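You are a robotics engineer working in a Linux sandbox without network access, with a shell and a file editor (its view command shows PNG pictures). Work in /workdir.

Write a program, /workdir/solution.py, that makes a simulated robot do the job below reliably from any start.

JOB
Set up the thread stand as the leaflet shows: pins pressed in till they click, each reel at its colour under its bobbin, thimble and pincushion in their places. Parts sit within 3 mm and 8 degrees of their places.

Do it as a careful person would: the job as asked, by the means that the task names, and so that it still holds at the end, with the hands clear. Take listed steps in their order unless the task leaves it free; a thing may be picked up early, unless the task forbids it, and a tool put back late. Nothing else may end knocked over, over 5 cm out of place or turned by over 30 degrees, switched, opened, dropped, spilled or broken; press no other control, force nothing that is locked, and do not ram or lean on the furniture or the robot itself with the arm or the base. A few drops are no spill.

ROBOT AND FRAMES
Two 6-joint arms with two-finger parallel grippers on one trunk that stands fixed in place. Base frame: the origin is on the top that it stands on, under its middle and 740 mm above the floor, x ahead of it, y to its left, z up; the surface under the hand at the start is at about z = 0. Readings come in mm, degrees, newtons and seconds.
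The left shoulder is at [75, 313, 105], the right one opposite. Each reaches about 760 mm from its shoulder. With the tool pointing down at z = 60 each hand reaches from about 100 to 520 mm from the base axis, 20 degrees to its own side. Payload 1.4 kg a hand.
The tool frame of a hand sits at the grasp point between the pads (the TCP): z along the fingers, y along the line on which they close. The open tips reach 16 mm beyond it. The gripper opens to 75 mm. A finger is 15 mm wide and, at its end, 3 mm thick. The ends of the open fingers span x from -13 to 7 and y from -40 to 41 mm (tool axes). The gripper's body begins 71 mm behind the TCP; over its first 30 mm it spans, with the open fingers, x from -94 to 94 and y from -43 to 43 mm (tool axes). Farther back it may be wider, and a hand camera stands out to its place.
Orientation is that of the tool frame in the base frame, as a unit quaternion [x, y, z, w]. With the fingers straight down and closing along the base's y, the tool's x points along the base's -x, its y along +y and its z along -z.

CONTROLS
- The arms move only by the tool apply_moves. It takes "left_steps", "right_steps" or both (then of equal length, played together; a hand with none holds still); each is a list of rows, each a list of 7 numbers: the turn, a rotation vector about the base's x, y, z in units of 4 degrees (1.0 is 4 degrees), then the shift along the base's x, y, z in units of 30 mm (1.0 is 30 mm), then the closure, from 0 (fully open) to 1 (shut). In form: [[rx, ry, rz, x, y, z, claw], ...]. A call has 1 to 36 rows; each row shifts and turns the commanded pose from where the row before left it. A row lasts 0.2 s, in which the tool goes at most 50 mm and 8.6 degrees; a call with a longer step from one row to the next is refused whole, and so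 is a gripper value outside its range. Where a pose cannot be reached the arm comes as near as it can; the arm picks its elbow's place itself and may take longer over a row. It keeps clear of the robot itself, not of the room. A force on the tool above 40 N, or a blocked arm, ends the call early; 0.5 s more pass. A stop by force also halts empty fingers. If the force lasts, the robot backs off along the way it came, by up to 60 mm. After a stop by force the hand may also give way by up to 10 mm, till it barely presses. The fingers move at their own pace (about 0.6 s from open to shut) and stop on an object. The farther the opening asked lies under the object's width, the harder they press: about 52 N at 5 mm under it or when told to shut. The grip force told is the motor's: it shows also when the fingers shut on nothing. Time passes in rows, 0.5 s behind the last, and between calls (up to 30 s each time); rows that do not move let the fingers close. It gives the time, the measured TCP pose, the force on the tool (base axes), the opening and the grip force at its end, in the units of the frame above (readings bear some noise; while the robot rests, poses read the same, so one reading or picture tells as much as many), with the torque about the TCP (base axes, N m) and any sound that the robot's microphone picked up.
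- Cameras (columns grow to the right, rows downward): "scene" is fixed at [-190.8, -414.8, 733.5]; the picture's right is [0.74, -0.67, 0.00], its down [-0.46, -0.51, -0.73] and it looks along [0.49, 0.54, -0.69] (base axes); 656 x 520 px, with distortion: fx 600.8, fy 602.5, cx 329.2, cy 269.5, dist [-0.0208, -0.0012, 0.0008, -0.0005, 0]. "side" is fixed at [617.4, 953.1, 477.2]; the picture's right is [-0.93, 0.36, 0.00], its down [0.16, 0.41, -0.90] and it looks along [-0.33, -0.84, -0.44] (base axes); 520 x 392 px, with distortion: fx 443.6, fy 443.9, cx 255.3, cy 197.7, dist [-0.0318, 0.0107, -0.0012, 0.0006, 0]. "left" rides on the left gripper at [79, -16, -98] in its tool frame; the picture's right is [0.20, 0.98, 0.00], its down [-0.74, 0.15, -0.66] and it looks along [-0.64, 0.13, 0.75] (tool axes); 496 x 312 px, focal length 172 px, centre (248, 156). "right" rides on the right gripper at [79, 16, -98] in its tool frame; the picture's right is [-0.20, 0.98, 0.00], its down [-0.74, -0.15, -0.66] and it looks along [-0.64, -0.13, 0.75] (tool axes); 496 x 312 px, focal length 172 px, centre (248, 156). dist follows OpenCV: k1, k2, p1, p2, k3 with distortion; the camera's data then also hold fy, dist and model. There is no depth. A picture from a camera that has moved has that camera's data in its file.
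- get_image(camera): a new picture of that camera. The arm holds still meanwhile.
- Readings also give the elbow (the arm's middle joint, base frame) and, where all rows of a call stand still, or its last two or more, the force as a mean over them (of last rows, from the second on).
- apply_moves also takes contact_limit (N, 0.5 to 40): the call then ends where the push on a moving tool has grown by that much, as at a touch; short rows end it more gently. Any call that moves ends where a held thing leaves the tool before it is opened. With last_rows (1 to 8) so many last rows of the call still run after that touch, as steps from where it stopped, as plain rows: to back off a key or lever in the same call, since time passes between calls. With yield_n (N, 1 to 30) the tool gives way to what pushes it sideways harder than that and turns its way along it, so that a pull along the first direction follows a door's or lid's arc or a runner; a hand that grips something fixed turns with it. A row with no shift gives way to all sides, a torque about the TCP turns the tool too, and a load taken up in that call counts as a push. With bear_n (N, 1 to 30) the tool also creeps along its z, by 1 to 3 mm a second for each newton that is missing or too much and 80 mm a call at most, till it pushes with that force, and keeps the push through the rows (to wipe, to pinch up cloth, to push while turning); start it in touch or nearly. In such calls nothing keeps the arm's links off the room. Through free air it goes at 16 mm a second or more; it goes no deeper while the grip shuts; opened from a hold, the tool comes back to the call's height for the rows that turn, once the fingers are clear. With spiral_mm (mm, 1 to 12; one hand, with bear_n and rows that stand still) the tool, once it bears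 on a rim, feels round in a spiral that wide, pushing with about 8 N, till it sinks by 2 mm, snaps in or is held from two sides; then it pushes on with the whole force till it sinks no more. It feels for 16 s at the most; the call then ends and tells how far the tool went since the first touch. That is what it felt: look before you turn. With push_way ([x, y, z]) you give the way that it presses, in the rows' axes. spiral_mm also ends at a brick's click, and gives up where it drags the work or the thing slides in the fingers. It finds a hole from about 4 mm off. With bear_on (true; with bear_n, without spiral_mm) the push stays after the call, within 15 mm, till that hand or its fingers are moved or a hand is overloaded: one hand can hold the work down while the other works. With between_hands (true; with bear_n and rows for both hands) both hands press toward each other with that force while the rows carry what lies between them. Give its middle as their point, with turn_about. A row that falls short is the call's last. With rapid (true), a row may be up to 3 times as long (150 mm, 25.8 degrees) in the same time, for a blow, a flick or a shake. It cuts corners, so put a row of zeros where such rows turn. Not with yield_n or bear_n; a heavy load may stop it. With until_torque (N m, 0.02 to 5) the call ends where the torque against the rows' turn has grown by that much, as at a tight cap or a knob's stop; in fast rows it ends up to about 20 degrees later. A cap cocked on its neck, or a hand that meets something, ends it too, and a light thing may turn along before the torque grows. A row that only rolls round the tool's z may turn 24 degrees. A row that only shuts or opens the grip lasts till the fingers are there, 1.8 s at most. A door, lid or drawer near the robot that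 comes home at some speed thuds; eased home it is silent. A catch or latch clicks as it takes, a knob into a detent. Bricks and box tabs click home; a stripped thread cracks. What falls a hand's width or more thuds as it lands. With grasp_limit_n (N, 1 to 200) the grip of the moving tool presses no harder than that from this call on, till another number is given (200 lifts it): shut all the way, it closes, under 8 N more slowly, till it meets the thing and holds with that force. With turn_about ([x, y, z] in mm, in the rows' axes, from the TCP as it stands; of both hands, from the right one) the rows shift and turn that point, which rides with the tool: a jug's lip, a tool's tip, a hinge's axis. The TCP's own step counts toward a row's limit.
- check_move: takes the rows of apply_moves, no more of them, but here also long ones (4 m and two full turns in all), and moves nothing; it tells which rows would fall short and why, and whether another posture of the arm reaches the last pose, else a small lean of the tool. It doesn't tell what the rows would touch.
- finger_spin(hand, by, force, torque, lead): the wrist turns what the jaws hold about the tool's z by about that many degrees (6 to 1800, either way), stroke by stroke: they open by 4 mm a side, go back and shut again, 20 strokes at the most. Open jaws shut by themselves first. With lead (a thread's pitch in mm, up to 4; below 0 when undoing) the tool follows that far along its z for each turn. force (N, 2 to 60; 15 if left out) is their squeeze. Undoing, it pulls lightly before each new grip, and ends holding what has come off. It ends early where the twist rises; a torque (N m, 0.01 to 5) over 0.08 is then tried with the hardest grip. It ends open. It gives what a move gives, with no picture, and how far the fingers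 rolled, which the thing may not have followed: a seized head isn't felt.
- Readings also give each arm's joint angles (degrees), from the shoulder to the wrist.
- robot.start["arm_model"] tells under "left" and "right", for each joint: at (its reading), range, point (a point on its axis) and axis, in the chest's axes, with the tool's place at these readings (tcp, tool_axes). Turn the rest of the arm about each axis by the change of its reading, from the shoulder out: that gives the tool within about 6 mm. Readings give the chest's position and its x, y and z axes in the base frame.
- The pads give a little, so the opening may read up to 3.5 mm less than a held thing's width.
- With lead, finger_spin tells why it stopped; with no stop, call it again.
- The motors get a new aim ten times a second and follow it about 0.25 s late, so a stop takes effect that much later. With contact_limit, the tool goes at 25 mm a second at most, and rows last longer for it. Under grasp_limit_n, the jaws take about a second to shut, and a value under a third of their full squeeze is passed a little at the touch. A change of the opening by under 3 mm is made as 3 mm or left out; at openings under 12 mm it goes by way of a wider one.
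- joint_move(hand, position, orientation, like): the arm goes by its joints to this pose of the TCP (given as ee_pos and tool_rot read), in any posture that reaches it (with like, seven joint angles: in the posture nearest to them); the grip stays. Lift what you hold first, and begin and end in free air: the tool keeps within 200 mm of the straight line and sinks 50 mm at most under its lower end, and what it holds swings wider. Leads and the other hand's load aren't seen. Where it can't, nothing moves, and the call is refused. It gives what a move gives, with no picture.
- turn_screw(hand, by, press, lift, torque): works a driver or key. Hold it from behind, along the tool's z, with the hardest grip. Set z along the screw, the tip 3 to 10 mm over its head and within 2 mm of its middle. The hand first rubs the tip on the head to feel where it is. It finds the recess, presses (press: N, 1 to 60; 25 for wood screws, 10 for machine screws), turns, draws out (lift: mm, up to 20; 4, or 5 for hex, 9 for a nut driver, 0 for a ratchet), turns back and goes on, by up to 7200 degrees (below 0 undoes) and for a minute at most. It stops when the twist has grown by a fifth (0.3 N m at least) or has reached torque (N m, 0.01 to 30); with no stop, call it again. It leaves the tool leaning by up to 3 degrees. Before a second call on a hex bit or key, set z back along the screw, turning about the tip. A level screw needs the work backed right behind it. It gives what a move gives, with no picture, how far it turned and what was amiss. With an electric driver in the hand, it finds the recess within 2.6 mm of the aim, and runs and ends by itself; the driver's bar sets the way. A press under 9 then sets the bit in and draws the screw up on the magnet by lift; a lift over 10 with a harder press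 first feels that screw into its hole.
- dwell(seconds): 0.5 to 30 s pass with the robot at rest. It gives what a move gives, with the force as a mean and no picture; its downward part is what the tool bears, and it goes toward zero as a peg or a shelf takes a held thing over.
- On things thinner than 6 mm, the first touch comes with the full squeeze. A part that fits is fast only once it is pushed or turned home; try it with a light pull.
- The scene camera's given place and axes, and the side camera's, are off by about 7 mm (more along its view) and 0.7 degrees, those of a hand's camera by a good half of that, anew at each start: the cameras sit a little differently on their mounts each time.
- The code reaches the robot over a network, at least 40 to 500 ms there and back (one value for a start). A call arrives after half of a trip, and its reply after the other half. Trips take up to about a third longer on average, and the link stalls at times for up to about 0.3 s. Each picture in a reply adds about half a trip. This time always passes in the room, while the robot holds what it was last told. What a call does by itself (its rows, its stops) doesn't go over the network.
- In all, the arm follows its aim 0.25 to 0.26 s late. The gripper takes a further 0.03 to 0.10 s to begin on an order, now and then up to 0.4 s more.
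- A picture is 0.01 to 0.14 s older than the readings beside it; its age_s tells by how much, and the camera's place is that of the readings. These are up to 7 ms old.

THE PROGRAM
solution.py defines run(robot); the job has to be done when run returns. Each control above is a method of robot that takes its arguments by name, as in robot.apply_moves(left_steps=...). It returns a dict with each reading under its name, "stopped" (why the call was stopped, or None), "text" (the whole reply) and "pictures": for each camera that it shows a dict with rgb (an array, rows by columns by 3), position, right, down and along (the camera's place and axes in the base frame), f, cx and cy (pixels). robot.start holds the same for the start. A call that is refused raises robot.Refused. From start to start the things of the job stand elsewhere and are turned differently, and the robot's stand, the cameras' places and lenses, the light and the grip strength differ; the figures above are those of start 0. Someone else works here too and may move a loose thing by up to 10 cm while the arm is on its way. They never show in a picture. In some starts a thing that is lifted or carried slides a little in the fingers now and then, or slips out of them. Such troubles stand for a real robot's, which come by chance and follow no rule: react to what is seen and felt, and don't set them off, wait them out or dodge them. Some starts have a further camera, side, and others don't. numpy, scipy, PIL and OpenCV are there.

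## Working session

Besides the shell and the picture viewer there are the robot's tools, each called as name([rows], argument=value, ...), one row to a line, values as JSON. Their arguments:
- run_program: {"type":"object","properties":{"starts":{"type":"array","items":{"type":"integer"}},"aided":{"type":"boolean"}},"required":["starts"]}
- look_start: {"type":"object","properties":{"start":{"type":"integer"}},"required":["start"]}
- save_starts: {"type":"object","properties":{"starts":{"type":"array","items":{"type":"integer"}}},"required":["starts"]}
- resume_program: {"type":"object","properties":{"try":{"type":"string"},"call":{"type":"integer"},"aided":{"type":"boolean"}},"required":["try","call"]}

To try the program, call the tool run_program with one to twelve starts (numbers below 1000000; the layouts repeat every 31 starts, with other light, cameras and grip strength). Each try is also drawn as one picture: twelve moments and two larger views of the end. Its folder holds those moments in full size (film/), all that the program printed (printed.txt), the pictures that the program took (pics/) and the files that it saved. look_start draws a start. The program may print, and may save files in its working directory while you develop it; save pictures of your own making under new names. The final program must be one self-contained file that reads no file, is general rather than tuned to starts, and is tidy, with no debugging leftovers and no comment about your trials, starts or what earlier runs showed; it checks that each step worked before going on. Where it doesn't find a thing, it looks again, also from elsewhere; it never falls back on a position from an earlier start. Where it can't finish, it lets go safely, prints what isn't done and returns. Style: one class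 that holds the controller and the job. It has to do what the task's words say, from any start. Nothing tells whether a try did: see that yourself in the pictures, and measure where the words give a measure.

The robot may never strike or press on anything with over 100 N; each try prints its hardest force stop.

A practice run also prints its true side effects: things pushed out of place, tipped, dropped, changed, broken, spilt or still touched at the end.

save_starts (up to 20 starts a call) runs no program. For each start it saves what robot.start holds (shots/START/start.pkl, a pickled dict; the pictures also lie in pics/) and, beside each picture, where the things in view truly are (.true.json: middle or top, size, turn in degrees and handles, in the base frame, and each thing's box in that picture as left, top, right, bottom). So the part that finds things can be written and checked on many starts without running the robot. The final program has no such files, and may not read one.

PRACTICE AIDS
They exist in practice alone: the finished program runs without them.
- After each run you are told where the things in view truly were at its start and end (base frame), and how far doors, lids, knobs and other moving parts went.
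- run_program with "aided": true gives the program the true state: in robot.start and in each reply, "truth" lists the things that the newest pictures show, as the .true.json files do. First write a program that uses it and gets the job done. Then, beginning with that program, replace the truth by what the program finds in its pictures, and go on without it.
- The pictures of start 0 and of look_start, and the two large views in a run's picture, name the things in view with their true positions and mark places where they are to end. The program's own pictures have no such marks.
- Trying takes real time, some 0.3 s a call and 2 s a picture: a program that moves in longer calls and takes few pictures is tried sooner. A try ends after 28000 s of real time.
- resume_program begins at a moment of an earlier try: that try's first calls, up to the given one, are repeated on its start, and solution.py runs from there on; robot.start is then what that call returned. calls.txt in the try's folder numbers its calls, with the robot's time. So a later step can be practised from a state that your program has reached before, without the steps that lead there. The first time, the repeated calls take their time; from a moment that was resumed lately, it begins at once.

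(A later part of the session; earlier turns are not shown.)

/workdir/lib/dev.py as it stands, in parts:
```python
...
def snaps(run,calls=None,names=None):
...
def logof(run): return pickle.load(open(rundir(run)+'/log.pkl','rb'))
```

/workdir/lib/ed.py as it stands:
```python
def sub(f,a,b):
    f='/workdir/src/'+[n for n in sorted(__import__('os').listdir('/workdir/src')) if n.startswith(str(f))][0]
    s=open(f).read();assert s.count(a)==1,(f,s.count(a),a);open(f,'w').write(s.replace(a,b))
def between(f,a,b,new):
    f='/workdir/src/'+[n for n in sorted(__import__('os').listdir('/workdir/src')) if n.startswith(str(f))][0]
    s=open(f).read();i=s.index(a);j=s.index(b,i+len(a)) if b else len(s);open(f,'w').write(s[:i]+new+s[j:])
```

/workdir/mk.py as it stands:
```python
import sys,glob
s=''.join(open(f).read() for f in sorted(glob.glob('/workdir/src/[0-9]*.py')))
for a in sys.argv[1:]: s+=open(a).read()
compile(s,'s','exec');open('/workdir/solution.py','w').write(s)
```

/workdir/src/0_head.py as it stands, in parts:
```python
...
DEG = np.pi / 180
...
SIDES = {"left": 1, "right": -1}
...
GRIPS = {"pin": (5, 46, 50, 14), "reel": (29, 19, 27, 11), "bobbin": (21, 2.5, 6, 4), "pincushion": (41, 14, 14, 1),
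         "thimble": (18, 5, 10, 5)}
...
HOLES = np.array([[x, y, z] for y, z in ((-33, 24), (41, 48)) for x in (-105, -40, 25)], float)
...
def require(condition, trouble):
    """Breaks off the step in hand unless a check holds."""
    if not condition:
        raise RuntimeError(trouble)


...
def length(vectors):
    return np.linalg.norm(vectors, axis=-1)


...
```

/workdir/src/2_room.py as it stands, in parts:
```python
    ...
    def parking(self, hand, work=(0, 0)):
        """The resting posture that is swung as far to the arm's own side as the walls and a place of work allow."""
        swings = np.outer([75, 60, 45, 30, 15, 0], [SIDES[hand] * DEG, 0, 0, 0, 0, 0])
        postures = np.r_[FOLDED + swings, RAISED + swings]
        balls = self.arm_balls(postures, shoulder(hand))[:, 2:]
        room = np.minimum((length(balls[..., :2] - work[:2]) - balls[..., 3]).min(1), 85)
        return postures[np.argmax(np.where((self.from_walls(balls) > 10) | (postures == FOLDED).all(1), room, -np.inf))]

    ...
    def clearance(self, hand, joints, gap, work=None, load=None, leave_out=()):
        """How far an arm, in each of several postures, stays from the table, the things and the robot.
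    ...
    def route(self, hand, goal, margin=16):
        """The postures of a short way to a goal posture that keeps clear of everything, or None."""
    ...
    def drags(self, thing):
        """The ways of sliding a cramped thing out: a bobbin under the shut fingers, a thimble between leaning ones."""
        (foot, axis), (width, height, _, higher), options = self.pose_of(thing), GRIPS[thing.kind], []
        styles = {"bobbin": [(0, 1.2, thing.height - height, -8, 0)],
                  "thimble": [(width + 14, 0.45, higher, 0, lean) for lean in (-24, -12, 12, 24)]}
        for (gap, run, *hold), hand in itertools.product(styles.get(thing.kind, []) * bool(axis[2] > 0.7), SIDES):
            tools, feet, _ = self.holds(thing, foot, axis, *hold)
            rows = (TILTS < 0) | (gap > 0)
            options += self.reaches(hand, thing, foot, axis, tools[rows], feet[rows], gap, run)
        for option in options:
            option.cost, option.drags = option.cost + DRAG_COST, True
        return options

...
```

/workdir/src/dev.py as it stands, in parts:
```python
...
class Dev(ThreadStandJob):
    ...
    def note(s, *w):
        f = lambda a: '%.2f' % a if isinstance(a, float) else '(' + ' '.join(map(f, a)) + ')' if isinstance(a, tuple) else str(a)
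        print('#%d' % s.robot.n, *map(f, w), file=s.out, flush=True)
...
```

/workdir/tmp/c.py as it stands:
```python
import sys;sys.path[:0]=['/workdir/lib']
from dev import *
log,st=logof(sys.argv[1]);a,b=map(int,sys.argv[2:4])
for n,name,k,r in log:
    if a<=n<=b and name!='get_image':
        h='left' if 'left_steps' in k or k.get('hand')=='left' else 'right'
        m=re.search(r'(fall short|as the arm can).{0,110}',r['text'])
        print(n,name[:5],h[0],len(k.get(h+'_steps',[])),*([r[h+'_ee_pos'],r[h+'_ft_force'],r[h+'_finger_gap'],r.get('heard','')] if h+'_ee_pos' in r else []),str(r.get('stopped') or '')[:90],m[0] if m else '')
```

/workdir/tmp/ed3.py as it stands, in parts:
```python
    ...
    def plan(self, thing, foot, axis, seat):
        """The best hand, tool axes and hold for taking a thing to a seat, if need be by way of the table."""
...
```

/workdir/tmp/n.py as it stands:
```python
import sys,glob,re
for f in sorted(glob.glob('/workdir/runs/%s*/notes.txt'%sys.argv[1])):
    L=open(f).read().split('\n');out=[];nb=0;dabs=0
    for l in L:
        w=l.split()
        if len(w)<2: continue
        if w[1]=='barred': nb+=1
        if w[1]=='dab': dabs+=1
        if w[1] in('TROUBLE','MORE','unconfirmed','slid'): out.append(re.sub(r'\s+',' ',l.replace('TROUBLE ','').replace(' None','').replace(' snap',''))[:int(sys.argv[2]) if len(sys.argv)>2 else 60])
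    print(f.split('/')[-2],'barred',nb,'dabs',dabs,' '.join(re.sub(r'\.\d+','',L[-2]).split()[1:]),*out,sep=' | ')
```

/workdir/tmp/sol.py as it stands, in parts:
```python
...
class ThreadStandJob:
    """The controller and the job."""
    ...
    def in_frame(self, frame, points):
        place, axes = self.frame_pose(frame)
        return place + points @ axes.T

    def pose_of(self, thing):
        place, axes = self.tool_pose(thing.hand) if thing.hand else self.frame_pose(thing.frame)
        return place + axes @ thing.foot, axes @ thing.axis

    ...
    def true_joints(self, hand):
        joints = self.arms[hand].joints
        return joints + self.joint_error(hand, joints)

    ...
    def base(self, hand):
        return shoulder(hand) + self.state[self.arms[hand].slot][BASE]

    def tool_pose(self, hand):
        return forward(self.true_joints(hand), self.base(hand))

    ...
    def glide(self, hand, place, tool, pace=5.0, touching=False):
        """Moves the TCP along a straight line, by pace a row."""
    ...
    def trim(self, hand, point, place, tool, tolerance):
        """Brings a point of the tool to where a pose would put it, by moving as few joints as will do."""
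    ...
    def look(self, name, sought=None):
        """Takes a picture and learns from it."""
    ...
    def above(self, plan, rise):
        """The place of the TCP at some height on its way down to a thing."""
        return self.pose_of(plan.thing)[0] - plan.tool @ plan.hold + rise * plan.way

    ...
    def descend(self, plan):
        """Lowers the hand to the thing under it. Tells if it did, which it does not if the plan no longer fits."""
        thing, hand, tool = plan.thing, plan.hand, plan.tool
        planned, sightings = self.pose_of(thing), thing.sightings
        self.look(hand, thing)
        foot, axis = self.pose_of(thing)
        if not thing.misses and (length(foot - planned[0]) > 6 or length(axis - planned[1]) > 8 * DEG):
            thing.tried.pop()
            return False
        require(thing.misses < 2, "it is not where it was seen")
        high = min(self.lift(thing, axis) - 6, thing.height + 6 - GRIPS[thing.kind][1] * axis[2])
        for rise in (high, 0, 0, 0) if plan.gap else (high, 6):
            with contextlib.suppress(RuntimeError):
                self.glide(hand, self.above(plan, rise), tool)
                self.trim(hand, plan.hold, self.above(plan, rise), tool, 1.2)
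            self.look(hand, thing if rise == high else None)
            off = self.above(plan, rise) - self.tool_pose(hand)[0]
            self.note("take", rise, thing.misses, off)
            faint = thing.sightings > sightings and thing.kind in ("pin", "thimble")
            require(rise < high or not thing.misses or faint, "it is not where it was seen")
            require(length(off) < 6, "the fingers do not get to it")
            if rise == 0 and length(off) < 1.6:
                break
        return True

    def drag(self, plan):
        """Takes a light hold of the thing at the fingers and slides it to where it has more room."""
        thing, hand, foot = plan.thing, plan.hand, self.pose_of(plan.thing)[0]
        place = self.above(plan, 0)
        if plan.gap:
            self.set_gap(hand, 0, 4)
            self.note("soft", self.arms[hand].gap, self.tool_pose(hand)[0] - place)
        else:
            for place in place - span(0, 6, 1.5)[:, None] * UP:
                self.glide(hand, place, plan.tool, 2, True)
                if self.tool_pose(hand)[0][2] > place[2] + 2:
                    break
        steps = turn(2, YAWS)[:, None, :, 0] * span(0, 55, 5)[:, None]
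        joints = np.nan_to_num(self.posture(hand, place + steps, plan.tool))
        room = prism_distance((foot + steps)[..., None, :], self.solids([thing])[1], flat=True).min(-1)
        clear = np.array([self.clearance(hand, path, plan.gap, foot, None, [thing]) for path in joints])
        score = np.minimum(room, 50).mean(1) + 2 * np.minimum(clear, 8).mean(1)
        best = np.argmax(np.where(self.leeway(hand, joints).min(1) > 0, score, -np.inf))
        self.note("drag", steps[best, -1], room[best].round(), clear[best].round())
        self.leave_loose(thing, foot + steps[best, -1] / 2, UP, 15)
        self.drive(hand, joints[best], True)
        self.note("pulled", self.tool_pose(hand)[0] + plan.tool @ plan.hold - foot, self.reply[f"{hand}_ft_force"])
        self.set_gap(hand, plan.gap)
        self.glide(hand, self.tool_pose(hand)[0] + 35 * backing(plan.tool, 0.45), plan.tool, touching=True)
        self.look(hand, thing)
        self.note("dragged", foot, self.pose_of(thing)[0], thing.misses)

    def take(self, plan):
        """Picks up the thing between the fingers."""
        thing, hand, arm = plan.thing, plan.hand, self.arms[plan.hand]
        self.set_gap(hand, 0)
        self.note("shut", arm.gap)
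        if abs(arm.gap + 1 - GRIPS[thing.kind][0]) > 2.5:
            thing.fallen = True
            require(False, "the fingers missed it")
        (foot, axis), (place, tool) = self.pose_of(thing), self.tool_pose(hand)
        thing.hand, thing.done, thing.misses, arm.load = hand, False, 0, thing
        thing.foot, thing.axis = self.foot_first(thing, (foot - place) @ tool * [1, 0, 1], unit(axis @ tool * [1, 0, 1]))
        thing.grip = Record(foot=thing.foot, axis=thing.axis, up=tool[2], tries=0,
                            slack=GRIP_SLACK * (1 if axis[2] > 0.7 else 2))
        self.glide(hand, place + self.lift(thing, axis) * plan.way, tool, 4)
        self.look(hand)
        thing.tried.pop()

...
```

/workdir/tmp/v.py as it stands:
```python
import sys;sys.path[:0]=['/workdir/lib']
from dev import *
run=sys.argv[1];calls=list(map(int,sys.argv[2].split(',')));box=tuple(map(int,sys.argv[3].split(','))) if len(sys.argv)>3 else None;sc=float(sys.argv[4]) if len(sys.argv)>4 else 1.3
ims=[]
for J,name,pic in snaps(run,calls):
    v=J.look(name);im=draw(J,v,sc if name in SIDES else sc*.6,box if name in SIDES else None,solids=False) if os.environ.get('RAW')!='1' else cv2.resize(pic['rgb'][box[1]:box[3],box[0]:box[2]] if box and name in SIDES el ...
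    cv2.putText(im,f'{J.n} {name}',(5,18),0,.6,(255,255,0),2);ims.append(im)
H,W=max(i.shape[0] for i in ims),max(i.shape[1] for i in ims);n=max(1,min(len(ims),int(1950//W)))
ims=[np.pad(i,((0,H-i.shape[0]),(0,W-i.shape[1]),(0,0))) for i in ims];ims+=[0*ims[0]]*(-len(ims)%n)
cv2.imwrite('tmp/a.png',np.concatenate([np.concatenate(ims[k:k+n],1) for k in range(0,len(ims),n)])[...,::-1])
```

run_program(starts=[82,87])

```text
start 82: the program ran to its end; ended at 247 s after 120 calls; force stops 0; side effects: none; picture: runs/026_start82/film.png
truly, at the start (base frame, mm): thread stand middle [268.0, 199.0, 24.0], turned 174.0 degrees; red cotton reel middle [282.0, 445.0, 21.0], turned -30.0 degrees; red wound bobbin middle [-11.0, -83.0, 6.0], turned 128.0 degrees; yellow cotton reel middle [357.0, 567.0, 21.0], turned 112.0 degrees; yellow wound bobbin middle [217.0, -110.0, 6.0], turned 19.0 degrees; green cotton reel middle [417.0, 596.0, 21.0], turned 144.0 degrees; green wound bobbin middle [-16.0, 72.0, 6.0], turned 15.0 degrees; blue cotton reel middle [331.0, 371.0, 21.0], turned -60.0 degrees; blue wound bobbin middle [119.0, 84.0, 6.0], turned 2.0 degrees; purple cotton reel middle [394.0, 354.0, 21.0], turned 121.0 degrees; purple wound bobbin middle [43.0, 124.0, 6.0], turned 180.0 degrees; pink cotton reel middle [209.0, 668.0, 21.0], turned -102.0 degrees; pink wound bobbin middle [258.0, 7.0, 6.0], turned -110.0 degrees; steel thimble middle [121.0, 365.0, 11.0], turned 73.0 degrees; red pincushion middle [59.0, 538.0, 19.0], turned -114.0 degrees; brass reel pin middle [365.0, 24.0, 48.0], turned -95.0 degrees
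truly, at the end (base frame, mm): thread stand middle [268.0, 199.0, 24.0], turned 174.0 degrees; red cotton reel middle [282.0, 445.0, 21.0], turned -30.0 degrees; red wound bobbin middle [-11.0, -83.0, 6.0], turned 128.0 degrees; yellow cotton reel middle [357.0, 567.0, 21.0], turned 112.0 degrees; yellow wound bobbin middle [217.0, -110.0, 6.0], turned 19.0 degrees; green cotton reel middle [417.0, 596.0, 21.0], turned 144.0 degrees; green wound bobbin middle [-16.0, 72.0, 6.0], turned 15.0 degrees; blue cotton reel middle [331.0, 371.0, 21.0], turned -60.0 degrees; blue wound bobbin middle [119.0, 84.0, 6.0], turned 2.0 degrees; purple cotton reel middle [394.0, 354.0, 21.0], turned 121.0 degrees; purple wound bobbin middle [43.0, 124.0, 6.0], turned 180.0 degrees; pink cotton reel middle [209.0, 668.0, 21.0], turned -102.0 degrees; pink wound bobbin middle [258.0, 7.0, 6.0], turned -110.0 degrees; steel thimble middle [179.0, 25.0, 11.0], turned -82.0 degrees; red pincushion middle [59.0, 538.0, 19.0], turned -114.0 degrees; brass reel pin middle [365.0, 24.0, 48.0], turned -95.0 degrees
the thimble [124. 368.   0.] tries 2 held True None
  aside None [181.  25.   0.]

start 87: the program ran to its end; ended at 460 s after 271 calls; force stops 0; side effects: none; picture: runs/026_start87/film.png
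truly, at the start (base frame, mm): thread stand middle [312.0, 190.0, 24.0], turned 150.0 degrees; red cotton reel middle [349.0, 470.0, 21.0], turned -118.0 degrees; red wound bobbin middle [129.0, -157.0, 6.0], turned -20.0 degrees; yellow cotton reel middle [297.0, 485.0, 21.0], turned -99.0 degrees; yellow wound bobbin middle [273.0, -236.0, 6.0], turned -85.0 degrees; green cotton reel middle [444.0, 522.0, 21.0], turned 96.0 degrees; green wound bobbin middle [127.0, 63.0, 6.0], turned -71.0 degrees; blue cotton reel middle [195.0, 361.0, 21.0], turned -172.0 degrees; blue wound bobbin middle [266.0, -29.0, 6.0], turned 37.0 degrees; purple cotton reel middle [403.0, 412.0, 21.0], turned -131.0 degrees; purple wound bobbin middle [202.0, -29.0, 6.0], turned -160.0 degrees; pink cotton reel middle [274.0, 609.0, 21.0], turned -6.0 degrees; pink wound bobbin middle [286.0, 19.0, 6.0], turned -134.0 degrees; steel thimble middle [127.0, 255.0, 11.0], turned -95.0 degrees; red pincushion middle [234.0, 480.0, 19.0], turned -56.0 degrees; brass reel pin middle [384.0, -54.0, 48.0], turned -77.0 degrees
truly, at the end (base frame, mm): thread stand middle [312.0, 190.0, 24.0], turned 150.0 degrees; red cotton reel middle [349.0, 470.0, 21.0], turned -118.0 degrees; yellow cotton reel middle [297.0, 485.0, 21.0], turned -99.0 degrees; yellow wound bobbin middle [273.0, -236.0, 6.0], turned -85.0 degrees; green cotton reel middle [444.0, 522.0, 21.0], turned 96.0 degrees; blue cotton reel middle [195.0, 361.0, 21.0], turned -172.0 degrees; blue wound bobbin middle [266.0, -29.0, 6.0], turned 37.0 degrees; purple cotton reel middle [403.0, 412.0, 21.0], turned -131.0 degrees; purple wound bobbin middle [202.0, -29.0, 6.0], turned -160.0 degrees; pink cotton reel middle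 [274.0, 609.0, 21.0], turned -6.0 degrees; pink wound bobbin middle [286.0, 19.0, 6.0], turned -134.0 degrees; steel thimble middle [128.0, 256.0, 11.0], turned -95.0 degrees; red pincushion middle [234.0, 480.0, 19.0], turned -56.0 degrees; brass reel pin middle [384.0, -54.0, 48.0], turned -77.0 degrees; brass reel pin middle [395.0, -102.0, 48.0], turned -77.0 degrees; brass reel pin middle [407.0, -151.0, 48.0], turned -77.0 degrees
the thimble [128. 252.   0.] tries 4 held False the fingers do not get to it
```

```bash
cd /workdir && for s in 82 87; do echo == $s; cut -c1-150 runs/026_start$s/notes.txt | grep -v -e barred -e stance -e placed | head -20; grep -c barred runs/026_start$s/notes.txt; done
```

```text
== 82
#83 plan the thimble 8.49 left [-0.34 -0.2  -0.92] [0.39 0.22 1.  ] 32 [123.71 367.7    0.  ] [0. 0. 1.]
#86 take 23.00 0 [-0.48  0.59 -0.53]
#89 take 0 0 [-0.97  0.24  0.1 ]
#90 soft 16.60 [0.19 0.38 0.53]
#90 drag [55.  0.  0.] [15. 20. 25. 30. 35. 40. 45. 50. 55. 60. 65. 70.] [ 6.  8. 10. 10. 10. 10. 10. 10. 10. 10. 10. 10.]
#91 pulled [51.67  0.58  0.6 ] [-0.6, 0.7, 0.3]
#94 dragged [122.63 367.08   0.  ] [173.48 365.41   0.  ] 0
#99 plan the thimble 0.37 left [ 0.  0. -1.] [0. 0. 1.] 34 [173.48 365.41   0.  ] [0. 0. 1.]
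#102 take 23.00 0 [-0.83 -0.45  0.46]
#104 take 0 1 [ 0.34 -0.41  0.78]
#105 shut 16.60
#107 load [-0.32  0.36  0.45  0.57 -0.21 -0.05] 0.7795012
#111 load [-0.69  0.08  0.03  0.62  1.27 -0.  ] 0.5861121
#120 real 127.66 cpu 35.51 MB 220
2
== 87
#110 plan the thimble 13.09 right [-0.47  0.61 -0.64] [ 0.73 -0.95  1.  ] 28 [128.47 252.42   0.  ] [0. 0. 1.]
#119 take 23.00 0 [-4.05  2.99  7.54]
#119 TROUBLE the fingers do not get to it None 
#158 plan the thimble 21.09 right [-0.47  0.61 -0.64] [ 0.73 -0.95  1.  ] 28 [129.58 252.52   0.  ] [0. 0. 1.]
#162 take 23.00 0 [-0.01  3.28  8.27]
#162 TROUBLE the fingers do not get to it None 
#219 plan the thimble 29.12 right [-0.47  0.61 -0.64] [ 0.73 -0.95  1.  ] 28 [129.85 252.52   0.  ] [0. 0. 1.]
#226 take 23.00 0 [-2.46  1.54  2.1 ]
#228 take 0 0 [ 0.43 -0.23 -1.13]
#229 shut 14.40
#229 TROUBLE the fingers missed it None 
#263 plan the thimble 12.21 right [ 0.02  0.61 -0.79] [-0.02 -0.45  1.  ] 32 [130.05 252.56   0.  ] [0. 0. 1.]
#266 take 23.00 0 [-0.71  0.96 -1.87]
#268 take 0 0 [ -0.59   7.99 -13.32]
#268 TROUBLE the fingers do not get to it None 
#271 real 383.15 cpu 229.71 MB 219
133
```

```bash
cd /workdir && python tmp/g15.py 026_87 | cut -c1-150; python tmp/c.py 026_87 263 269; python - <<'EOF'
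import sys;sys.path[:0]=['/workdir/lib']
from dev import *
for J,name,pic in snaps('026_87',[266]):
    print((J.true_joints('left')/DEG).round(),J.base('left'),J.base('right'),J.bounds.round())
EOF
python tmp/v.py 026_87 228,264,266,268 0,0,496,312 1.9
```

```text
026_87
  88 r 31 7 7  4 [118. 245.  74.] [84, 34, -10, -62, -13, -58] body/other:12 fing/obase:13 body/obase:15
  89 r 31 4 3  6 [125. 259.  39.] [80, 43, -19, -60, 2, -42] fing/obase:3 body/obase:13 body/other:15
  90 r 31 3 4 14 [128. 260.  36.] [83, 34, 5, -91, -8, -38] fing/obase:1 body/obase:21 fing/other:22
  91 r 31 4 4 15 [131. 251.  41.] [77, 36, -2, -78, 29, 43] fing/obase:4 fing/other:13 body/other:27
  92 r 31 2 2  6 [131. 266.  20.] [77, 60, -49, -37, 13, -32] fing/obase:7 body/other:12 body/obase:14
  94 r 27 1 1  8 [124. 267.  21.] [76, 46, -16, -69, 35, 38] fing/obase:-3 fing/other:0 body/other:12
  96 r 31 5 6 11 [121. 250.  57.] [85, 29, 12, -99, -9, -20] fing/obase:2 fing/other:16 body/other:20
  97 r 31 7 8 19 [125. 240.  79.] [86, 29, -1, -72, -23, -58] body/other:18 body/obase:20 fing/obase:21
  98 r 31 5 6 11 [126. 251.  57.] [81, 31, 4, -86, 15, 29] fing/obase:2 fing/other:2 body/other:16
  99 r 31 5 6  5 [134. 254.  43.] [81, 46, -28, -37, 17, 112] fing/obase:0 body/other:7 body/obase:7
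  100 r 31 5 6  3 [120. 252.  50.] [86, 30, 16, -105, -16, -38] fing/obase:0 fing/other:24 body/other:27
  101 r 31 5 6 15 [128. 249.  59.] [80, 30, 9, -91, 22, 47] fing/obase:3 fing/other:16 body/other:30
  122 r 31 6 5 16 [119. 243.  86.] [80, 36, -17, -57, 2, -42] fing/obase:16 fing/other:19 body/other:26
  126 r 31 13 9  2 [108. 229.  76.] [87, 28, 2, -74, -17, -41] fing/obase:8 body/other:24 fing/other:25
  128 r 31 5 3  6 [132. 254.  60.] [81, 44, -28, -37, 17, 112] body/other:7 fing/obase:9 body/obase:10
  130 r 31 6 5 11 [112. 238.  76.] [87, 24, 19, -103, -17, -39] fing/obase:12 fing/other:20 body/other:35
  132 r 31 5 3 12 [128. 252.  72.] [86, 37, -15, -49, 5, 114] body/other:9 fore/other:10 fing/obase:10
  133 r 31 7 4  6 [114. 240.  87.] [84, 34, -14, -55, -13, -64] fing/other:14 body/other:15 fing/obase:16
  134 r 31 9 3 12 [133. 214.  99.] [90, 21, 14, -88, -38, -56] wrist/other:42 body/other:43 fing/other:44
  146 r 31 5 3 12 [128. 252.  72.] [86, 37, -15, -49, 5, 114] body/other:9 fore/other:10 fing/obase:10
  153 r 31 5 4  4 [133. 256.  59.] [79, 48, -34, -33, 25, 108] body/other:4 fing/other:5 fing/obase:6
  154 r 31 4 3  9 [125. 257.  53.] [77, 59, -54, -30, 17, -24] fing/obase:3 fing/other:15 body/obase:19
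263 apply r 35 [123.6, 237.6, 83.4] [0.4, 0.7, 0.9] 30.4   
265 apply r 6 [120.7, 247.4, 60.1] [-0.2, -1.2, 0.9] 30.4   
267 apply r 6 [121.3, 251.7, 48.6] [-0.2, -2.2, 0.4] 30.4   as the arm can: row 4 (row 4: the arm would meet the other arm; short by 4.0 mm and 1.0 degrees)
269 apply l 13 [149.7, 454.8, 267.7] [0.1, -0.4, -1.5] 75.0   
[ 59. -32.  20. -10.   1.  -0.] [ 82.52 299.62  -0.5 ] [  69.04 -308.78    3.32] [414. 489. 546. 590. 630. 636. 673. 728. 767. 848. 886. 876. 861. 811. 719.]
```

View /workdir/tmp/a.png

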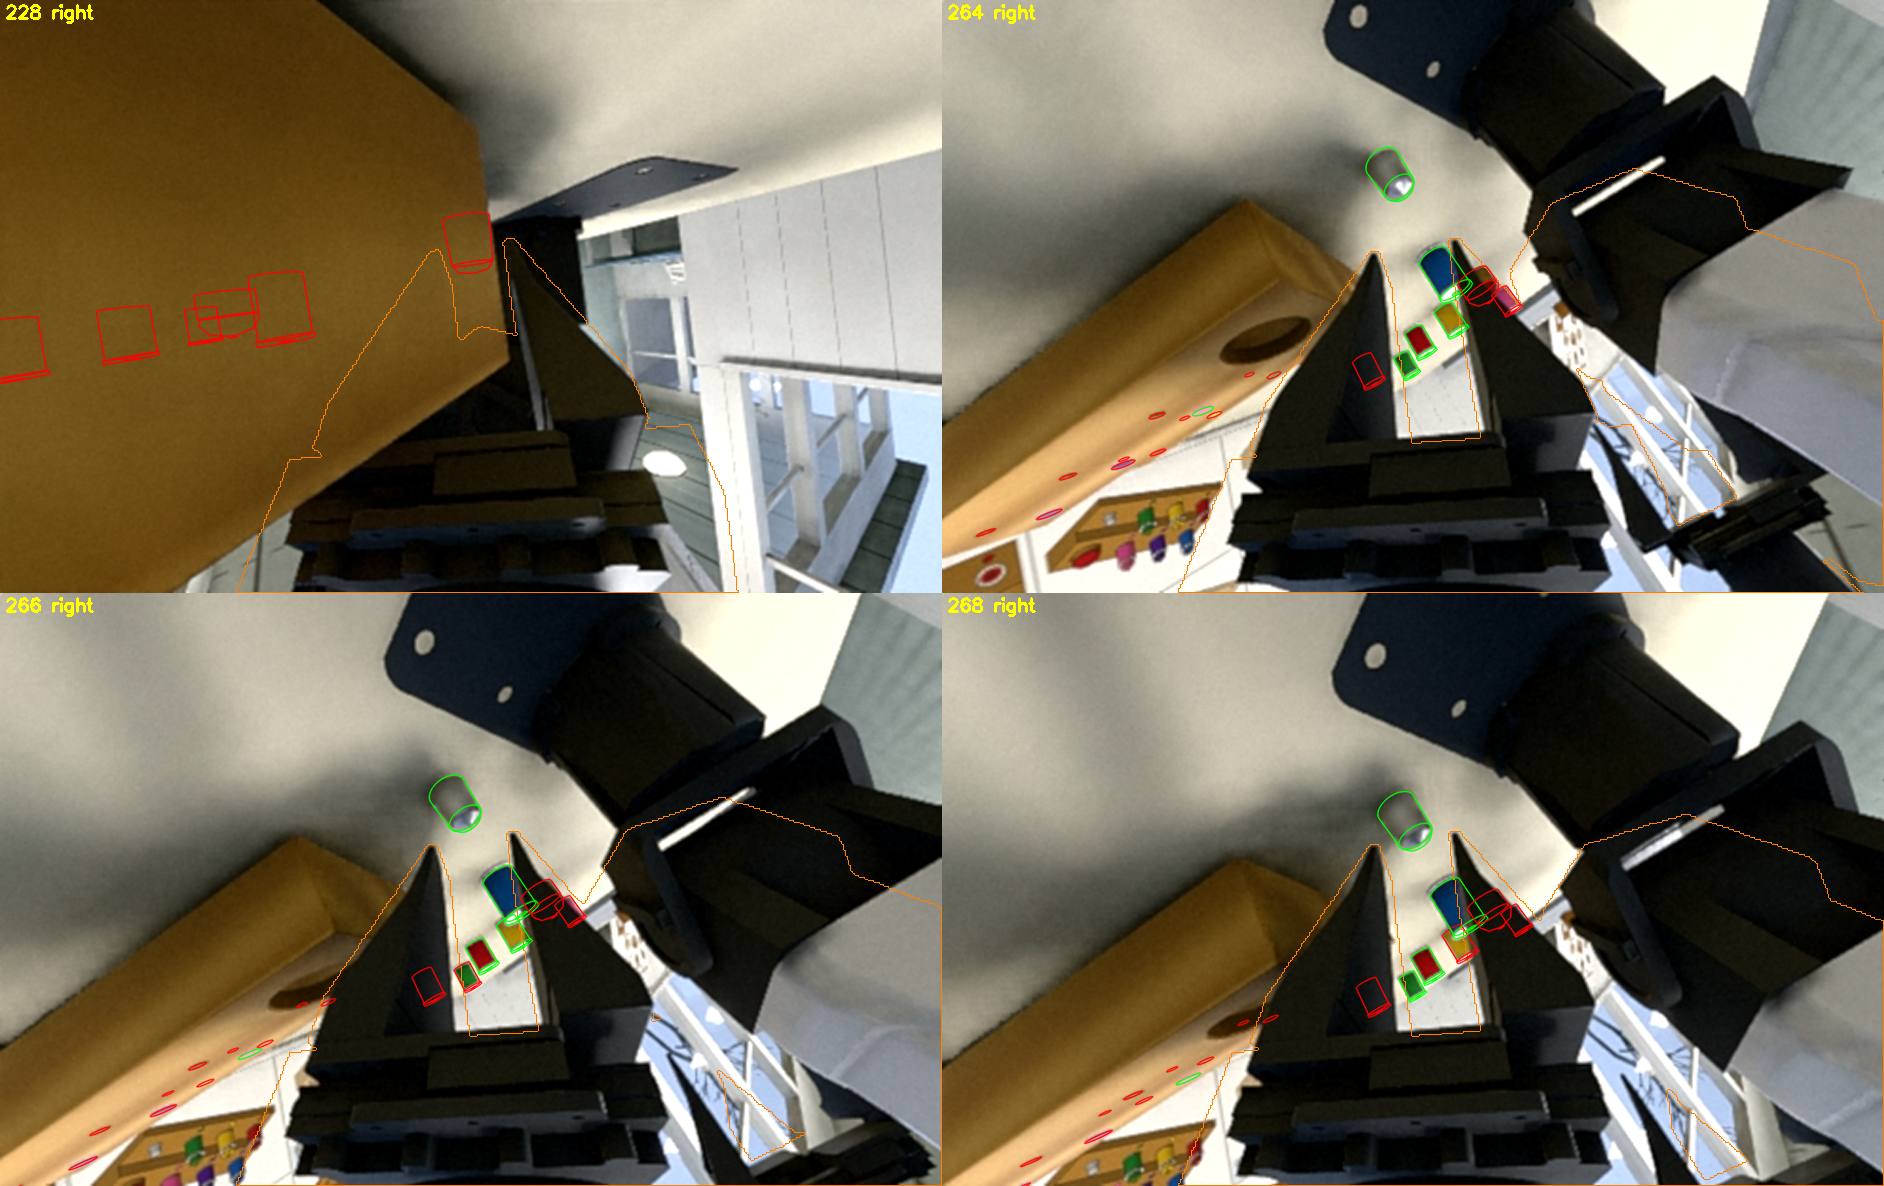

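```bash
cd /workdir && cat > tmp/e8.py <<'EOF'
from ed import *
between(5,'        for rise in (high, 0, 0, 0) if plan.gap','    def drag(self','''        for rise in (high, 0 if plan.gap else 6):
            for _ in range(3):
                with contextlib.suppress(RuntimeError):
                    self.glide(hand, self.above(plan, rise), tool)
                    self.trim(hand, plan.hold, self.above(plan, rise), tool, 1.2)
                self.look(hand, thing if rise == high else None)
                off = length(self.above(plan, rise) - self.tool_pose(hand)[0])
                self.note("take", rise, thing.misses, self.above(plan, rise) - self.tool_pose(hand)[0])
                faint = thing.sightings > sightings and thing.kind in ("pin", "thimble")
                require(rise < high or not thing.misses or faint, "it is not where it was seen")
                require(length(self.pose_of(thing)[0] - foot) < 6, "it has been moved")
                if off < (3.5 if rise else 1.6):
                    break
            require(off < 6, "the fingers do not get to it")
        return True

''')
sub(5,'if abs(arm.gap + 1 - GRIPS[thing.kind][0]) > 2.5:','if not 0.75 * GRIPS[thing.kind][0] - 1.2 < arm.gap < GRIPS[thing.kind][0] + 1.5:')
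sub(2,'for lean in (-24, -12, 12, 24)]','for lean in (-30, -20, -10, 10, 20, 30)]')
EOF
PYTHONPATH=lib python tmp/e8.py; python mk.py src/dev.py; grep -h " shut " runs/0[12]*/notes.txt | awk '{print int($3)}' | sort -n | uniq -c | tr '\n' ';'
```

```text
      4 0;     21 3;     96 4;      1 14;      7 16;      8 17;      4 18;     87 19;     19 27;     69 28;      4 29;      5 39;     10 40;
```

run_program(starts=[94,95,96,97,99,100])

```text
start 94: the program ran to its end; ended at 1310 s after 732 calls; force stops 0; side effects: none; picture: runs/027_start94/film.png
truly, at the start (base frame, mm): thread stand middle [260.0, 124.0, 24.0], turned 17.0 degrees; red cotton reel middle [447.0, 253.0, 21.0], turned 3.0 degrees; red wound bobbin middle [221.0, -119.0, 6.0], turned -11.0 degrees; yellow cotton reel middle [391.0, 400.0, 21.0], turned -130.0 degrees; yellow wound bobbin middle [305.0, -241.0, 6.0], turned 171.0 degrees; green cotton reel middle [294.0, 431.0, 21.0], turned -147.0 degrees; green wound bobbin middle [195.0, -72.0, 6.0], turned 151.0 degrees; blue cotton reel middle [272.0, 329.0, 21.0], turned -104.0 degrees; blue wound bobbin middle [282.0, -168.0, 6.0], turned 140.0 degrees; purple cotton reel middle [384.0, 336.0, 21.0], turned 144.0 degrees; purple wound bobbin middle [110.0, -55.0, 6.0], turned -1.0 degrees; pink cotton reel middle [234.0, 550.0, 21.0], turned 18.0 degrees; pink wound bobbin middle [370.0, -17.0, 6.0], turned 14.0 degrees; steel thimble middle [309.0, 276.0, 11.0], turned 60.0 degrees; red pincushion middle [197.0, 406.0, 19.0], turned -88.0 degrees; brass reel pin middle [371.0, -135.0, 48.0], turned -58.0 degrees
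truly, at the end (base frame, mm): thread stand middle [260.0, 124.0, 24.0], turned 17.0 degrees; red cotton reel middle [169.0, 62.0, 47.0], turned -58.0 degrees; red wound bobbin middle [168.0, 61.0, 74.0], turned -11.0 degrees; yellow cotton reel middle [231.0, 80.0, 47.0], turned 162.0 degrees; yellow wound bobbin middle [231.0, 80.0, 74.0], turned -139.0 degrees; green cotton reel middle [294.0, 99.0, 47.0], turned 138.0 degrees; green wound bobbin middle [293.0, 99.0, 74.0], turned 173.0 degrees; blue cotton reel middle [148.0, 132.0, 71.0], turned -176.0 degrees; blue wound bobbin middle [148.0, 133.0, 98.0], turned -177.0 degrees; purple cotton reel middle [210.0, 151.0, 71.0], turned 91.0 degrees; purple wound bobbin middle [210.0, 152.0, 98.0], turned 36.0 degrees; pink cotton reel middle [271.0, 170.0, 71.0], turned -79.0 degrees; pink wound bobbin middle [272.0, 170.0, 98.0], turned 30.0 degrees; steel thimble middle [364.0, 115.0, 35.0], turned 45.0 degrees; red pincushion middle [342.0, 187.0, 57.0], turned -170.0 degrees; brass reel pin middle [169.0, 61.0, 49.0], turned -15.0 degrees

start 95: the program ran to its end; ended at 972 s after 511 calls; force stops 0; side effects: ts bobbin red is still touched; picture: runs/027_start95/film.png
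truly, at the start (base frame, mm): thread stand middle [233.0, 72.0, 24.0], turned -4.0 degrees; red cotton reel middle [395.0, 405.0, 21.0], turned -63.0 degrees; red wound bobbin middle [158.0, -199.0, 6.0], turned 46.0 degrees; yellow cotton reel middle [233.0, 310.0, 21.0], turned -105.0 degrees; yellow wound bobbin middle [347.0, -164.0, 6.0], turned -158.0 degrees; green cotton reel middle [486.0, 486.0, 21.0], turned 14.0 degrees; green wound bobbin middle [140.0, -122.0, 6.0], turned 175.0 degrees; blue cotton reel middle [287.0, 215.0, 21.0], turned 88.0 degrees; blue wound bobbin middle [180.0, -47.0, 6.0], turned -103.0 degrees; purple cotton reel middle [393.0, 209.0, 21.0], turned 19.0 degrees; purple wound bobbin middle [96.0, -74.0, 6.0], turned -128.0 degrees; pink cotton reel middle [382.0, 323.0, 21.0], turned -177.0 degrees; pink wound bobbin middle [317.0, -108.0, 6.0], turned -166.0 degrees; steel thimble middle [181.0, 310.0, 11.0], turned -159.0 degrees; red pincushion middle [230.0, 431.0, 19.0], turned -101.0 degrees; brass reel pin middle [416.0, -103.0, 48.0], turned -98.0 degrees
truly, at the end (base frame, mm): thread stand middle [233.0, 72.0, 24.0], turned -4.0 degrees; red cotton reel middle [127.0, 47.0, 47.0], turned -153.0 degrees; red wound bobbin middle [98.0, 452.0, 190.0], turned -174.0 degrees; yellow cotton reel middle [191.0, 42.0, 47.0], turned 174.0 degrees; yellow wound bobbin middle [347.0, -164.0, 6.0], turned -158.0 degrees; green cotton reel middle [257.0, 37.0, 47.0], turned -63.0 degrees; green wound bobbin middle [140.0, -122.0, 6.0], turned 175.0 degrees; blue cotton reel middle [132.0, 120.0, 71.0], turned 42.0 degrees; blue wound bobbin middle [180.0, -47.0, 6.0], turned -103.0 degrees; purple cotton reel middle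 [196.0, 116.0, 71.0], turned -17.0 degrees; purple wound bobbin middle [96.0, -74.0, 6.0], turned -128.0 degrees; pink cotton reel middle [262.0, 111.0, 71.0], turned 131.0 degrees; pink wound bobbin middle [317.0, -108.0, 6.0], turned -166.0 degrees; steel thimble middle [181.0, 310.0, 11.0], turned -159.0 degrees; red pincushion middle [230.0, 431.0, 19.0], turned -101.0 degrees; brass reel pin middle [126.0, 47.0, 49.0], turned -54.0 degrees
Not done: red bobbin: the right arm finds no clear way
Not done: yellow bobbin: what it goes on is missing
Not done: green bobbin: what it goes on is missing
Not done: blue bobbin: what it goes on is missing
Not done: purple bobbin: what it goes on is missing
Not done: pink bobbin: what it goes on is missing
Not done: the thimble: what it goes on is missing
Not done: the pincushion: what it goes on is missing

start 96: the program ran to its end; ended at 1166 s after 673 calls; force stops 0; side effects: none; picture: runs/027_start96/film.png
truly, at the start (base frame, mm): thread stand middle [315.0, 194.0, 24.0], turned -108.0 degrees; red cotton reel middle [371.0, 437.0, 21.0], turned -91.0 degrees; red wound bobbin middle [142.0, -149.0, 6.0], turned 38.0 degrees; yellow cotton reel middle [278.0, 523.0, 21.0], turned -21.0 degrees; yellow wound bobbin middle [208.0, -199.0, 6.0], turned 53.0 degrees; green cotton reel middle [377.0, 551.0, 21.0], turned 48.0 degrees; green wound bobbin middle [188.0, -6.0, 6.0], turned 55.0 degrees; blue cotton reel middle [310.0, 413.0, 21.0], turned -49.0 degrees; blue wound bobbin middle [281.0, -93.0, 6.0], turned -14.0 degrees; purple cotton reel middle [442.0, 416.0, 21.0], turned 88.0 degrees; purple wound bobbin middle [230.0, -86.0, 6.0], turned 135.0 degrees; pink cotton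 reel middle [409.0, 603.0, 21.0], turned -87.0 degrees; pink wound bobbin middle [389.0, 15.0, 6.0], turned -102.0 degrees; steel thimble middle [156.0, 303.0, 11.0], turned 21.0 degrees; red pincushion middle [106.0, 464.0, 19.0], turned -88.0 degrees; brass reel pin middle [341.0, -58.0, 48.0], turned -74.0 degrees
truly, at the end (base frame, mm): thread stand middle [315.0, 194.0, 24.0], turned -108.0 degrees; red cotton reel middle [315.0, 304.0, 47.0], turned -128.0 degrees; red wound bobbin middle [316.0, 304.0, 74.0], turned 121.0 degrees; yellow cotton reel middle [296.0, 243.0, 47.0], turned -82.0 degrees; yellow wound bobbin middle [295.0, 242.0, 74.0], turned 143.0 degrees; green cotton reel middle [277.0, 180.0, 47.0], turned -13.0 degrees; green wound bobbin middle [277.0, 180.0, 74.0], turned 92.0 degrees; blue cotton reel middle [386.0, 281.0, 71.0], turned -72.0 degrees; blue wound bobbin middle [385.0, 282.0, 98.0], turned 46.0 degrees; purple cotton reel middle [366.0, 220.0, 71.0], turned 57.0 degrees; purple wound bobbin middle [365.0, 220.0, 98.0], turned -174.0 degrees; pink cotton reel middle [347.0, 158.0, 71.0], turned -154.0 degrees; pink wound bobbin middle [346.0, 158.0, 98.0], turned -70.0 degrees; steel thimble middle [249.0, 112.0, 35.0], turned -120.0 degrees; red pincushion middle [321.0, 90.0, 57.0], turned 136.0 degrees; brass reel pin middle [315.0, 304.0, 50.0], turned -20.0 degrees

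start 97: the program ran to its end; ended at 915 s after 533 calls; force stops 0; side effects: ts bobbin red is still touched; picture: runs/027_start97/film.png
truly, at the start (base frame, mm): thread stand middle [264.0, 170.0, 24.0], turned 2.0 degrees; red cotton reel middle [432.0, 416.0, 21.0], turned 11.0 degrees; red wound bobbin middle [202.0, -212.0, 6.0], turned 147.0 degrees; yellow cotton reel middle [289.0, 460.0, 21.0], turned -161.0 degrees; yellow wound bobbin middle [380.0, -250.0, 6.0], turned 32.0 degrees; green cotton reel middle [440.0, 519.0, 21.0], turned -55.0 degrees; green wound bobbin middle [112.0, -141.0, 6.0], turned -46.0 degrees; blue cotton reel middle [316.0, 303.0, 21.0], turned -115.0 degrees; blue wound bobbin middle [330.0, -185.0, 6.0], turned -84.0 degrees; purple cotton reel middle [334.0, 360.0, 21.0], turned -84.0 degrees; purple wound bobbin middle [238.0, -34.0, 6.0], turned 64.0 degrees; pink cotton reel middle [193.0, 510.0, 21.0], turned 134.0 degrees; pink wound bobbin middle [207.0, -123.0, 6.0], turned -77.0 degrees; steel thimble middle [262.0, 329.0, 11.0], turned -92.0 degrees; red pincushion middle [161.0, 406.0, 19.0], turned -98.0 degrees; brass reel pin middle [355.0, -27.0, 48.0], turned -82.0 degrees
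truly, at the end (base frame, mm): thread stand middle [263.0, 170.0, 24.0], turned 2.0 degrees; red cotton reel middle [160.0, 131.0, 47.0], turned -57.0 degrees; red wound bobbin middle [78.0, 455.0, 193.0], turned -64.0 degrees; yellow cotton reel middle [226.0, 134.0, 47.0], turned 117.0 degrees; yellow wound bobbin middle [380.0, -250.0, 6.0], turned 32.0 degrees; green cotton reel middle [289.0, 138.0, 47.0], turned -132.0 degrees; green wound bobbin middle [112.0, -141.0, 6.0], turned -46.0 degrees; blue cotton reel middle [155.0, 206.0, 71.0], turned -127.0 degrees; blue wound bobbin middle [330.0, -185.0, 6.0], turned -84.0 degrees; purple cotton reel middle [221.0, 208.0, 71.0], turned -122.0 degrees; purple wound bobbin middle [238.0, -34.0, 6.0], turned 64.0 degrees; pink cotton reel middle [286.0, 210.0, 71.0], turned 59.0 degrees; pink wound bobbin middle [207.0, -123.0, 6.0], turned -77.0 degrees; steel thimble middle [262.0, 329.0, 11.0], turned -92.0 degrees; red pincushion middle [161.0, 406.0, 19.0], turned -98.0 degrees; brass reel pin middle [160.0, 132.0, 49.0], turned -59.0 degrees
Not done: red bobbin: the right arm finds no clear way
Not done: yellow bobbin: what it goes on is missing
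Not done: green bobbin: what it goes on is missing
Not done: blue bobbin: what it goes on is missing
Not done: purple bobbin: what it goes on is missing
Not done: pink bobbin: what it goes on is missing
Not done: the thimble: what it goes on is missing
Not done: the pincushion: what it goes on is missing

start 99: the program ran to its end; ended at 1421 s after 716 calls; force stops 0; side effects: none; picture: runs/027_start99/film.png
truly, at the start (base frame, mm): thread stand middle [256.0, 7.0, 24.0], turned -93.0 degrees; red cotton reel middle [356.0, 315.0, 21.0], turned 41.0 degrees; red wound bobbin middle [304.0, -308.0, 6.0], turned -171.0 degrees; yellow cotton reel middle [247.0, 280.0, 21.0], turned -86.0 degrees; yellow wound bobbin middle [314.0, -261.0, 6.0], turned 154.0 degrees; green cotton reel middle [468.0, 372.0, 21.0], turned -57.0 degrees; green wound bobbin middle [97.0, -23.0, 6.0], turned -43.0 degrees; blue cotton reel middle [280.0, 218.0, 21.0], turned -112.0 degrees; blue wound bobbin middle [219.0, -248.0, 6.0], turned -34.0 degrees; purple cotton reel middle [378.0, 249.0, 21.0], turned -38.0 degrees; purple wound bobbin middle [136.0, -233.0, 6.0], turned -58.0 degrees; pink cotton reel middle [330.0, 389.0, 21.0], turned 24.0 degrees; pink wound bobbin middle [296.0, -179.0, 6.0], turned 41.0 degrees; steel thimble middle [60.0, 119.0, 11.0], turned 34.0 degrees; red pincushion middle [228.0, 335.0, 19.0], turned -87.0 degrees; brass reel pin middle [373.0, -233.0, 48.0], turned -66.0 degrees
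truly, at the end (base frame, mm): thread stand middle [256.0, 7.0, 24.0], turned -93.0 degrees; red cotton reel middle [228.0, 115.0, 47.0], turned 32.0 degrees; red wound bobbin middle [229.0, 115.0, 74.0], turned -104.0 degrees; yellow cotton reel middle [226.0, 49.0, 47.0], turned -72.0 degrees; yellow wound bobbin middle [226.0, 48.0, 74.0], turned -147.0 degrees; green cotton reel middle [221.0, -16.0, 47.0], turned -72.0 degrees; green wound bobbin middle [222.0, -16.0, 74.0], turned -21.0 degrees; blue cotton reel middle [301.0, 110.0, 71.0], turned -126.0 degrees; blue wound bobbin middle [301.0, 110.0, 98.0], turned -41.0 degrees; purple cotton reel middle [297.0, 45.0, 71.0], turned -76.0 degrees; purple wound bobbin middle [297.0, 45.0, 98.0], turned 99.0 degrees; pink cotton reel middle [295.0, -21.0, 71.0], turned -43.0 degrees; pink wound bobbin middle [296.0, -20.0, 98.0], turned 87.0 degrees; steel thimble middle [212.0, -88.0, 35.0], turned 28.0 degrees; red pincushion middle [286.0, -92.0, 57.0], turned -178.0 degrees; brass reel pin middle [229.0, 114.0, 50.0], turned -12.0 degrees

start 100: the program ran to its end; ended at 1759 s after 1413 calls; force stops 0; side effects: none; picture: runs/027_start100/film.png
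truly, at the start (base frame, mm): thread stand middle [282.0, 113.0, 24.0], turned 175.0 degrees; red cotton reel middle [555.0, 311.0, 21.0], turned -130.0 degrees; red wound bobbin middle [307.0, -140.0, 6.0], turned -87.0 degrees; yellow cotton reel middle [371.0, 234.0, 21.0], turned 73.0 degrees; yellow wound bobbin middle [240.0, -222.0, 6.0], turned -10.0 degrees; green cotton reel middle [348.0, 480.0, 21.0], turned 78.0 degrees; green wound bobbin middle [60.0, -121.0, 6.0], turned -14.0 degrees; blue cotton reel middle [191.0, 256.0, 21.0], turned -93.0 degrees; blue wound bobbin middle [263.0, -74.0, 6.0], turned -93.0 degrees; purple cotton reel middle [363.0, 325.0, 21.0], turned 106.0 degrees; purple wound bobbin middle [1.0, -90.0, 6.0], turned 144.0 degrees; pink cotton reel middle [401.0, 462.0, 21.0], turned -106.0 degrees; pink wound bobbin middle [229.0, -136.0, 6.0], turned -60.0 degrees; steel thimble middle [209.0, 311.0, 11.0], turned 73.0 degrees; red pincushion middle [359.0, 400.0, 19.0], turned -87.0 degrees; brass reel pin middle [384.0, -60.0, 48.0], turned -103.0 degrees
truly, at the end (base frame, mm): thread stand middle [282.0, 113.0, 24.0], turned 175.0 degrees; red cotton reel middle [390.0, 137.0, 47.0], turned 162.0 degrees; red wound bobbin middle [390.0, 136.0, 74.0], turned -72.0 degrees; yellow cotton reel middle [325.0, 141.0, 47.0], turned -10.0 degrees; yellow wound bobbin middle [325.0, 141.0, 74.0], turned 28.0 degrees; green cotton reel middle [261.0, 149.0, 47.0], turned -72.0 degrees; green wound bobbin middle [260.0, 149.0, 74.0], turned 45.0 degrees; blue cotton reel middle [382.0, 62.0, 71.0], turned -141.0 degrees; blue wound bobbin middle [382.0, 63.0, 98.0], turned -71.0 degrees; purple cotton reel middle [320.0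, 67.0, 71.0], turned 62.0 degrees; purple wound bobbin middle [1.0, -90.0, 6.0], turned 144.0 degrees; pink cotton reel middle [253.0, 75.0, 71.0], turned 179.0 degrees; pink wound bobbin middle [229.0, -136.0, 6.0], turned -60.0 degrees; steel thimble middle [209.0, 311.0, 11.0], turned 73.0 degrees; red pincushion middle [359.0, 400.0, 19.0], turned -87.0 degrees; brass reel pin middle [390.0, 136.0, 49.0], turned -81.0 degrees
Not done: purple bobbin: the right arm finds no clear way
Not done: pink bobbin: the right arm finds no clear way
Not done: the thimble: the right arm finds no clear way
Not done: the pincushion: the right arm finds no clear way
```

```bash
cd /workdir; python tmp/n.py 027 | cut -c1-520; python - <<'EOF'
import sys;sys.path[:0]=['/workdir/lib']
from dev import *
for r in ('027_95','027_97','027_100'):
    log,st=logof(r);J=ThreadStandJob.__new__(ThreadStandJob);J.__dict__=st
    print(r,[(J.true_joints(h)/DEG).round() for h in SIDES],J.bounds.round())
    for w in ((0,0),J.in_frame(J.stand,HOLES[0]),np.array([1,-90,0.])):
        g=J.parking('right',w);print('  ',g/DEG,J.clearance('right',np.array([J.true_joints('right'),g]),J.arms['right'].gap),J.route('right',g) is not None,len(J.arms['right'].barred))
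EOF
```

```text
027_start100 | barred | 864 | dabs | 16 | real 2006 cpu 889 MB 230 | #547 the fingers do not get to it stopped in row 4 (right ha | #567 the right arm finds no clear way | #585 the right arm finds no clear way | #603 the right arm finds no clear way | #621 the right arm finds no clear way | #639 the right arm finds no clear way | #645 the right arm finds no clear way | #651 the right arm finds no clear way | #657 the right arm finds no clear way | #663 the right arm finds no clear way | #669 the right arm finds no 
027_start94 | barred | 0 | dabs | 23 | real 813 cpu 105 MB 230
027_start95 | barred | 46 | dabs | 16 | real 763 cpu 172 MB 221 | #465 the right arm finds no clear way | #471 the right arm finds no clear way | #477 the right arm finds no clear way | #483 the right arm finds no clear way | #487 the right arm finds no clear way | #491 the right arm finds no clear way | #495 the right arm finds no clear way | #500 the right arm finds no clear way | #505 the right arm finds no clear way
027_start96 | barred | 2 | dabs | 20 | real 748 cpu 102 MB 234 | #580 it has been moved
027_start97 | barred | 16 | dabs | 14 | real 637 cpu 89 MB 230 | #324 the left arm fell short  | #515 the right arm finds no clear way | #516 the right arm finds no clear way | #517 the right arm finds no clear way | #518 the right arm finds no clear way | #519 the right arm finds no clear way | #520 the right arm finds no clear way | #521 the right arm finds no clear way | #527 the right arm finds no clear way | #528 the right arm finds no clear way
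027_start99 | barred | 0 | dabs | 24 | real 886 cpu 108 MB 227 | #664 slid [-0.83 0. 21.66] [-0.17 0. -0.98] [-2.97 0.69 21.6
027_95 [array([ 75., -34.,  20., -10.,  -1.,  -0.]), array([  1., -33.,  20., -10.,  -1.,  -1.])] [414. 440. 519. 608. 669. 698. 693. 692. 798. 867. 890. 867. 798. 689. 559.]
   [  0. -33.  20. -10.   0.   0.] [27. 27.] True 31
   [  0. -33.  20. -10.   0.   0.] [27. 27.] True 31
   [  0. -33.  20. -10.   0.   0.] [27. 27.] True 31
027_97 [array([ 76., -33.,  19., -10.,   0.,   0.]), array([  0., -33.,  20., -10.,  -1.,   0.])] [414. 454. 544. 611. 651. 660. 672. 708. 760. 841. 879. 870. 816. 720. 644.]
   [  0. -33.  20. -10.   0.   0.] [27. 27.] True 16
   [  0. -33.  20. -10.   0.   0.] [27. 27.] True 16
   [  0. -33.  20. -10.   0.   0.] [27. 27.] True 16
027_100 [array([ 75., -32.,  19., -10.,   0.,   0.]), array([ 94., -14.,  41., -22.,  19.,  81.])] [414. 440. 520. 592. 632. 674. 732. 759. 820. 839. 815. 803. 756. 683. 576.]
   [  0. -33.  20. -10.   0.   0.] [22.98 23.81] True 31
   [  0. -33.  20. -10.   0.   0.] [22.98 23.81] True 31
   [  0. -33.  20. -10.   0.   0.] [22.98 23.81] True 31
```

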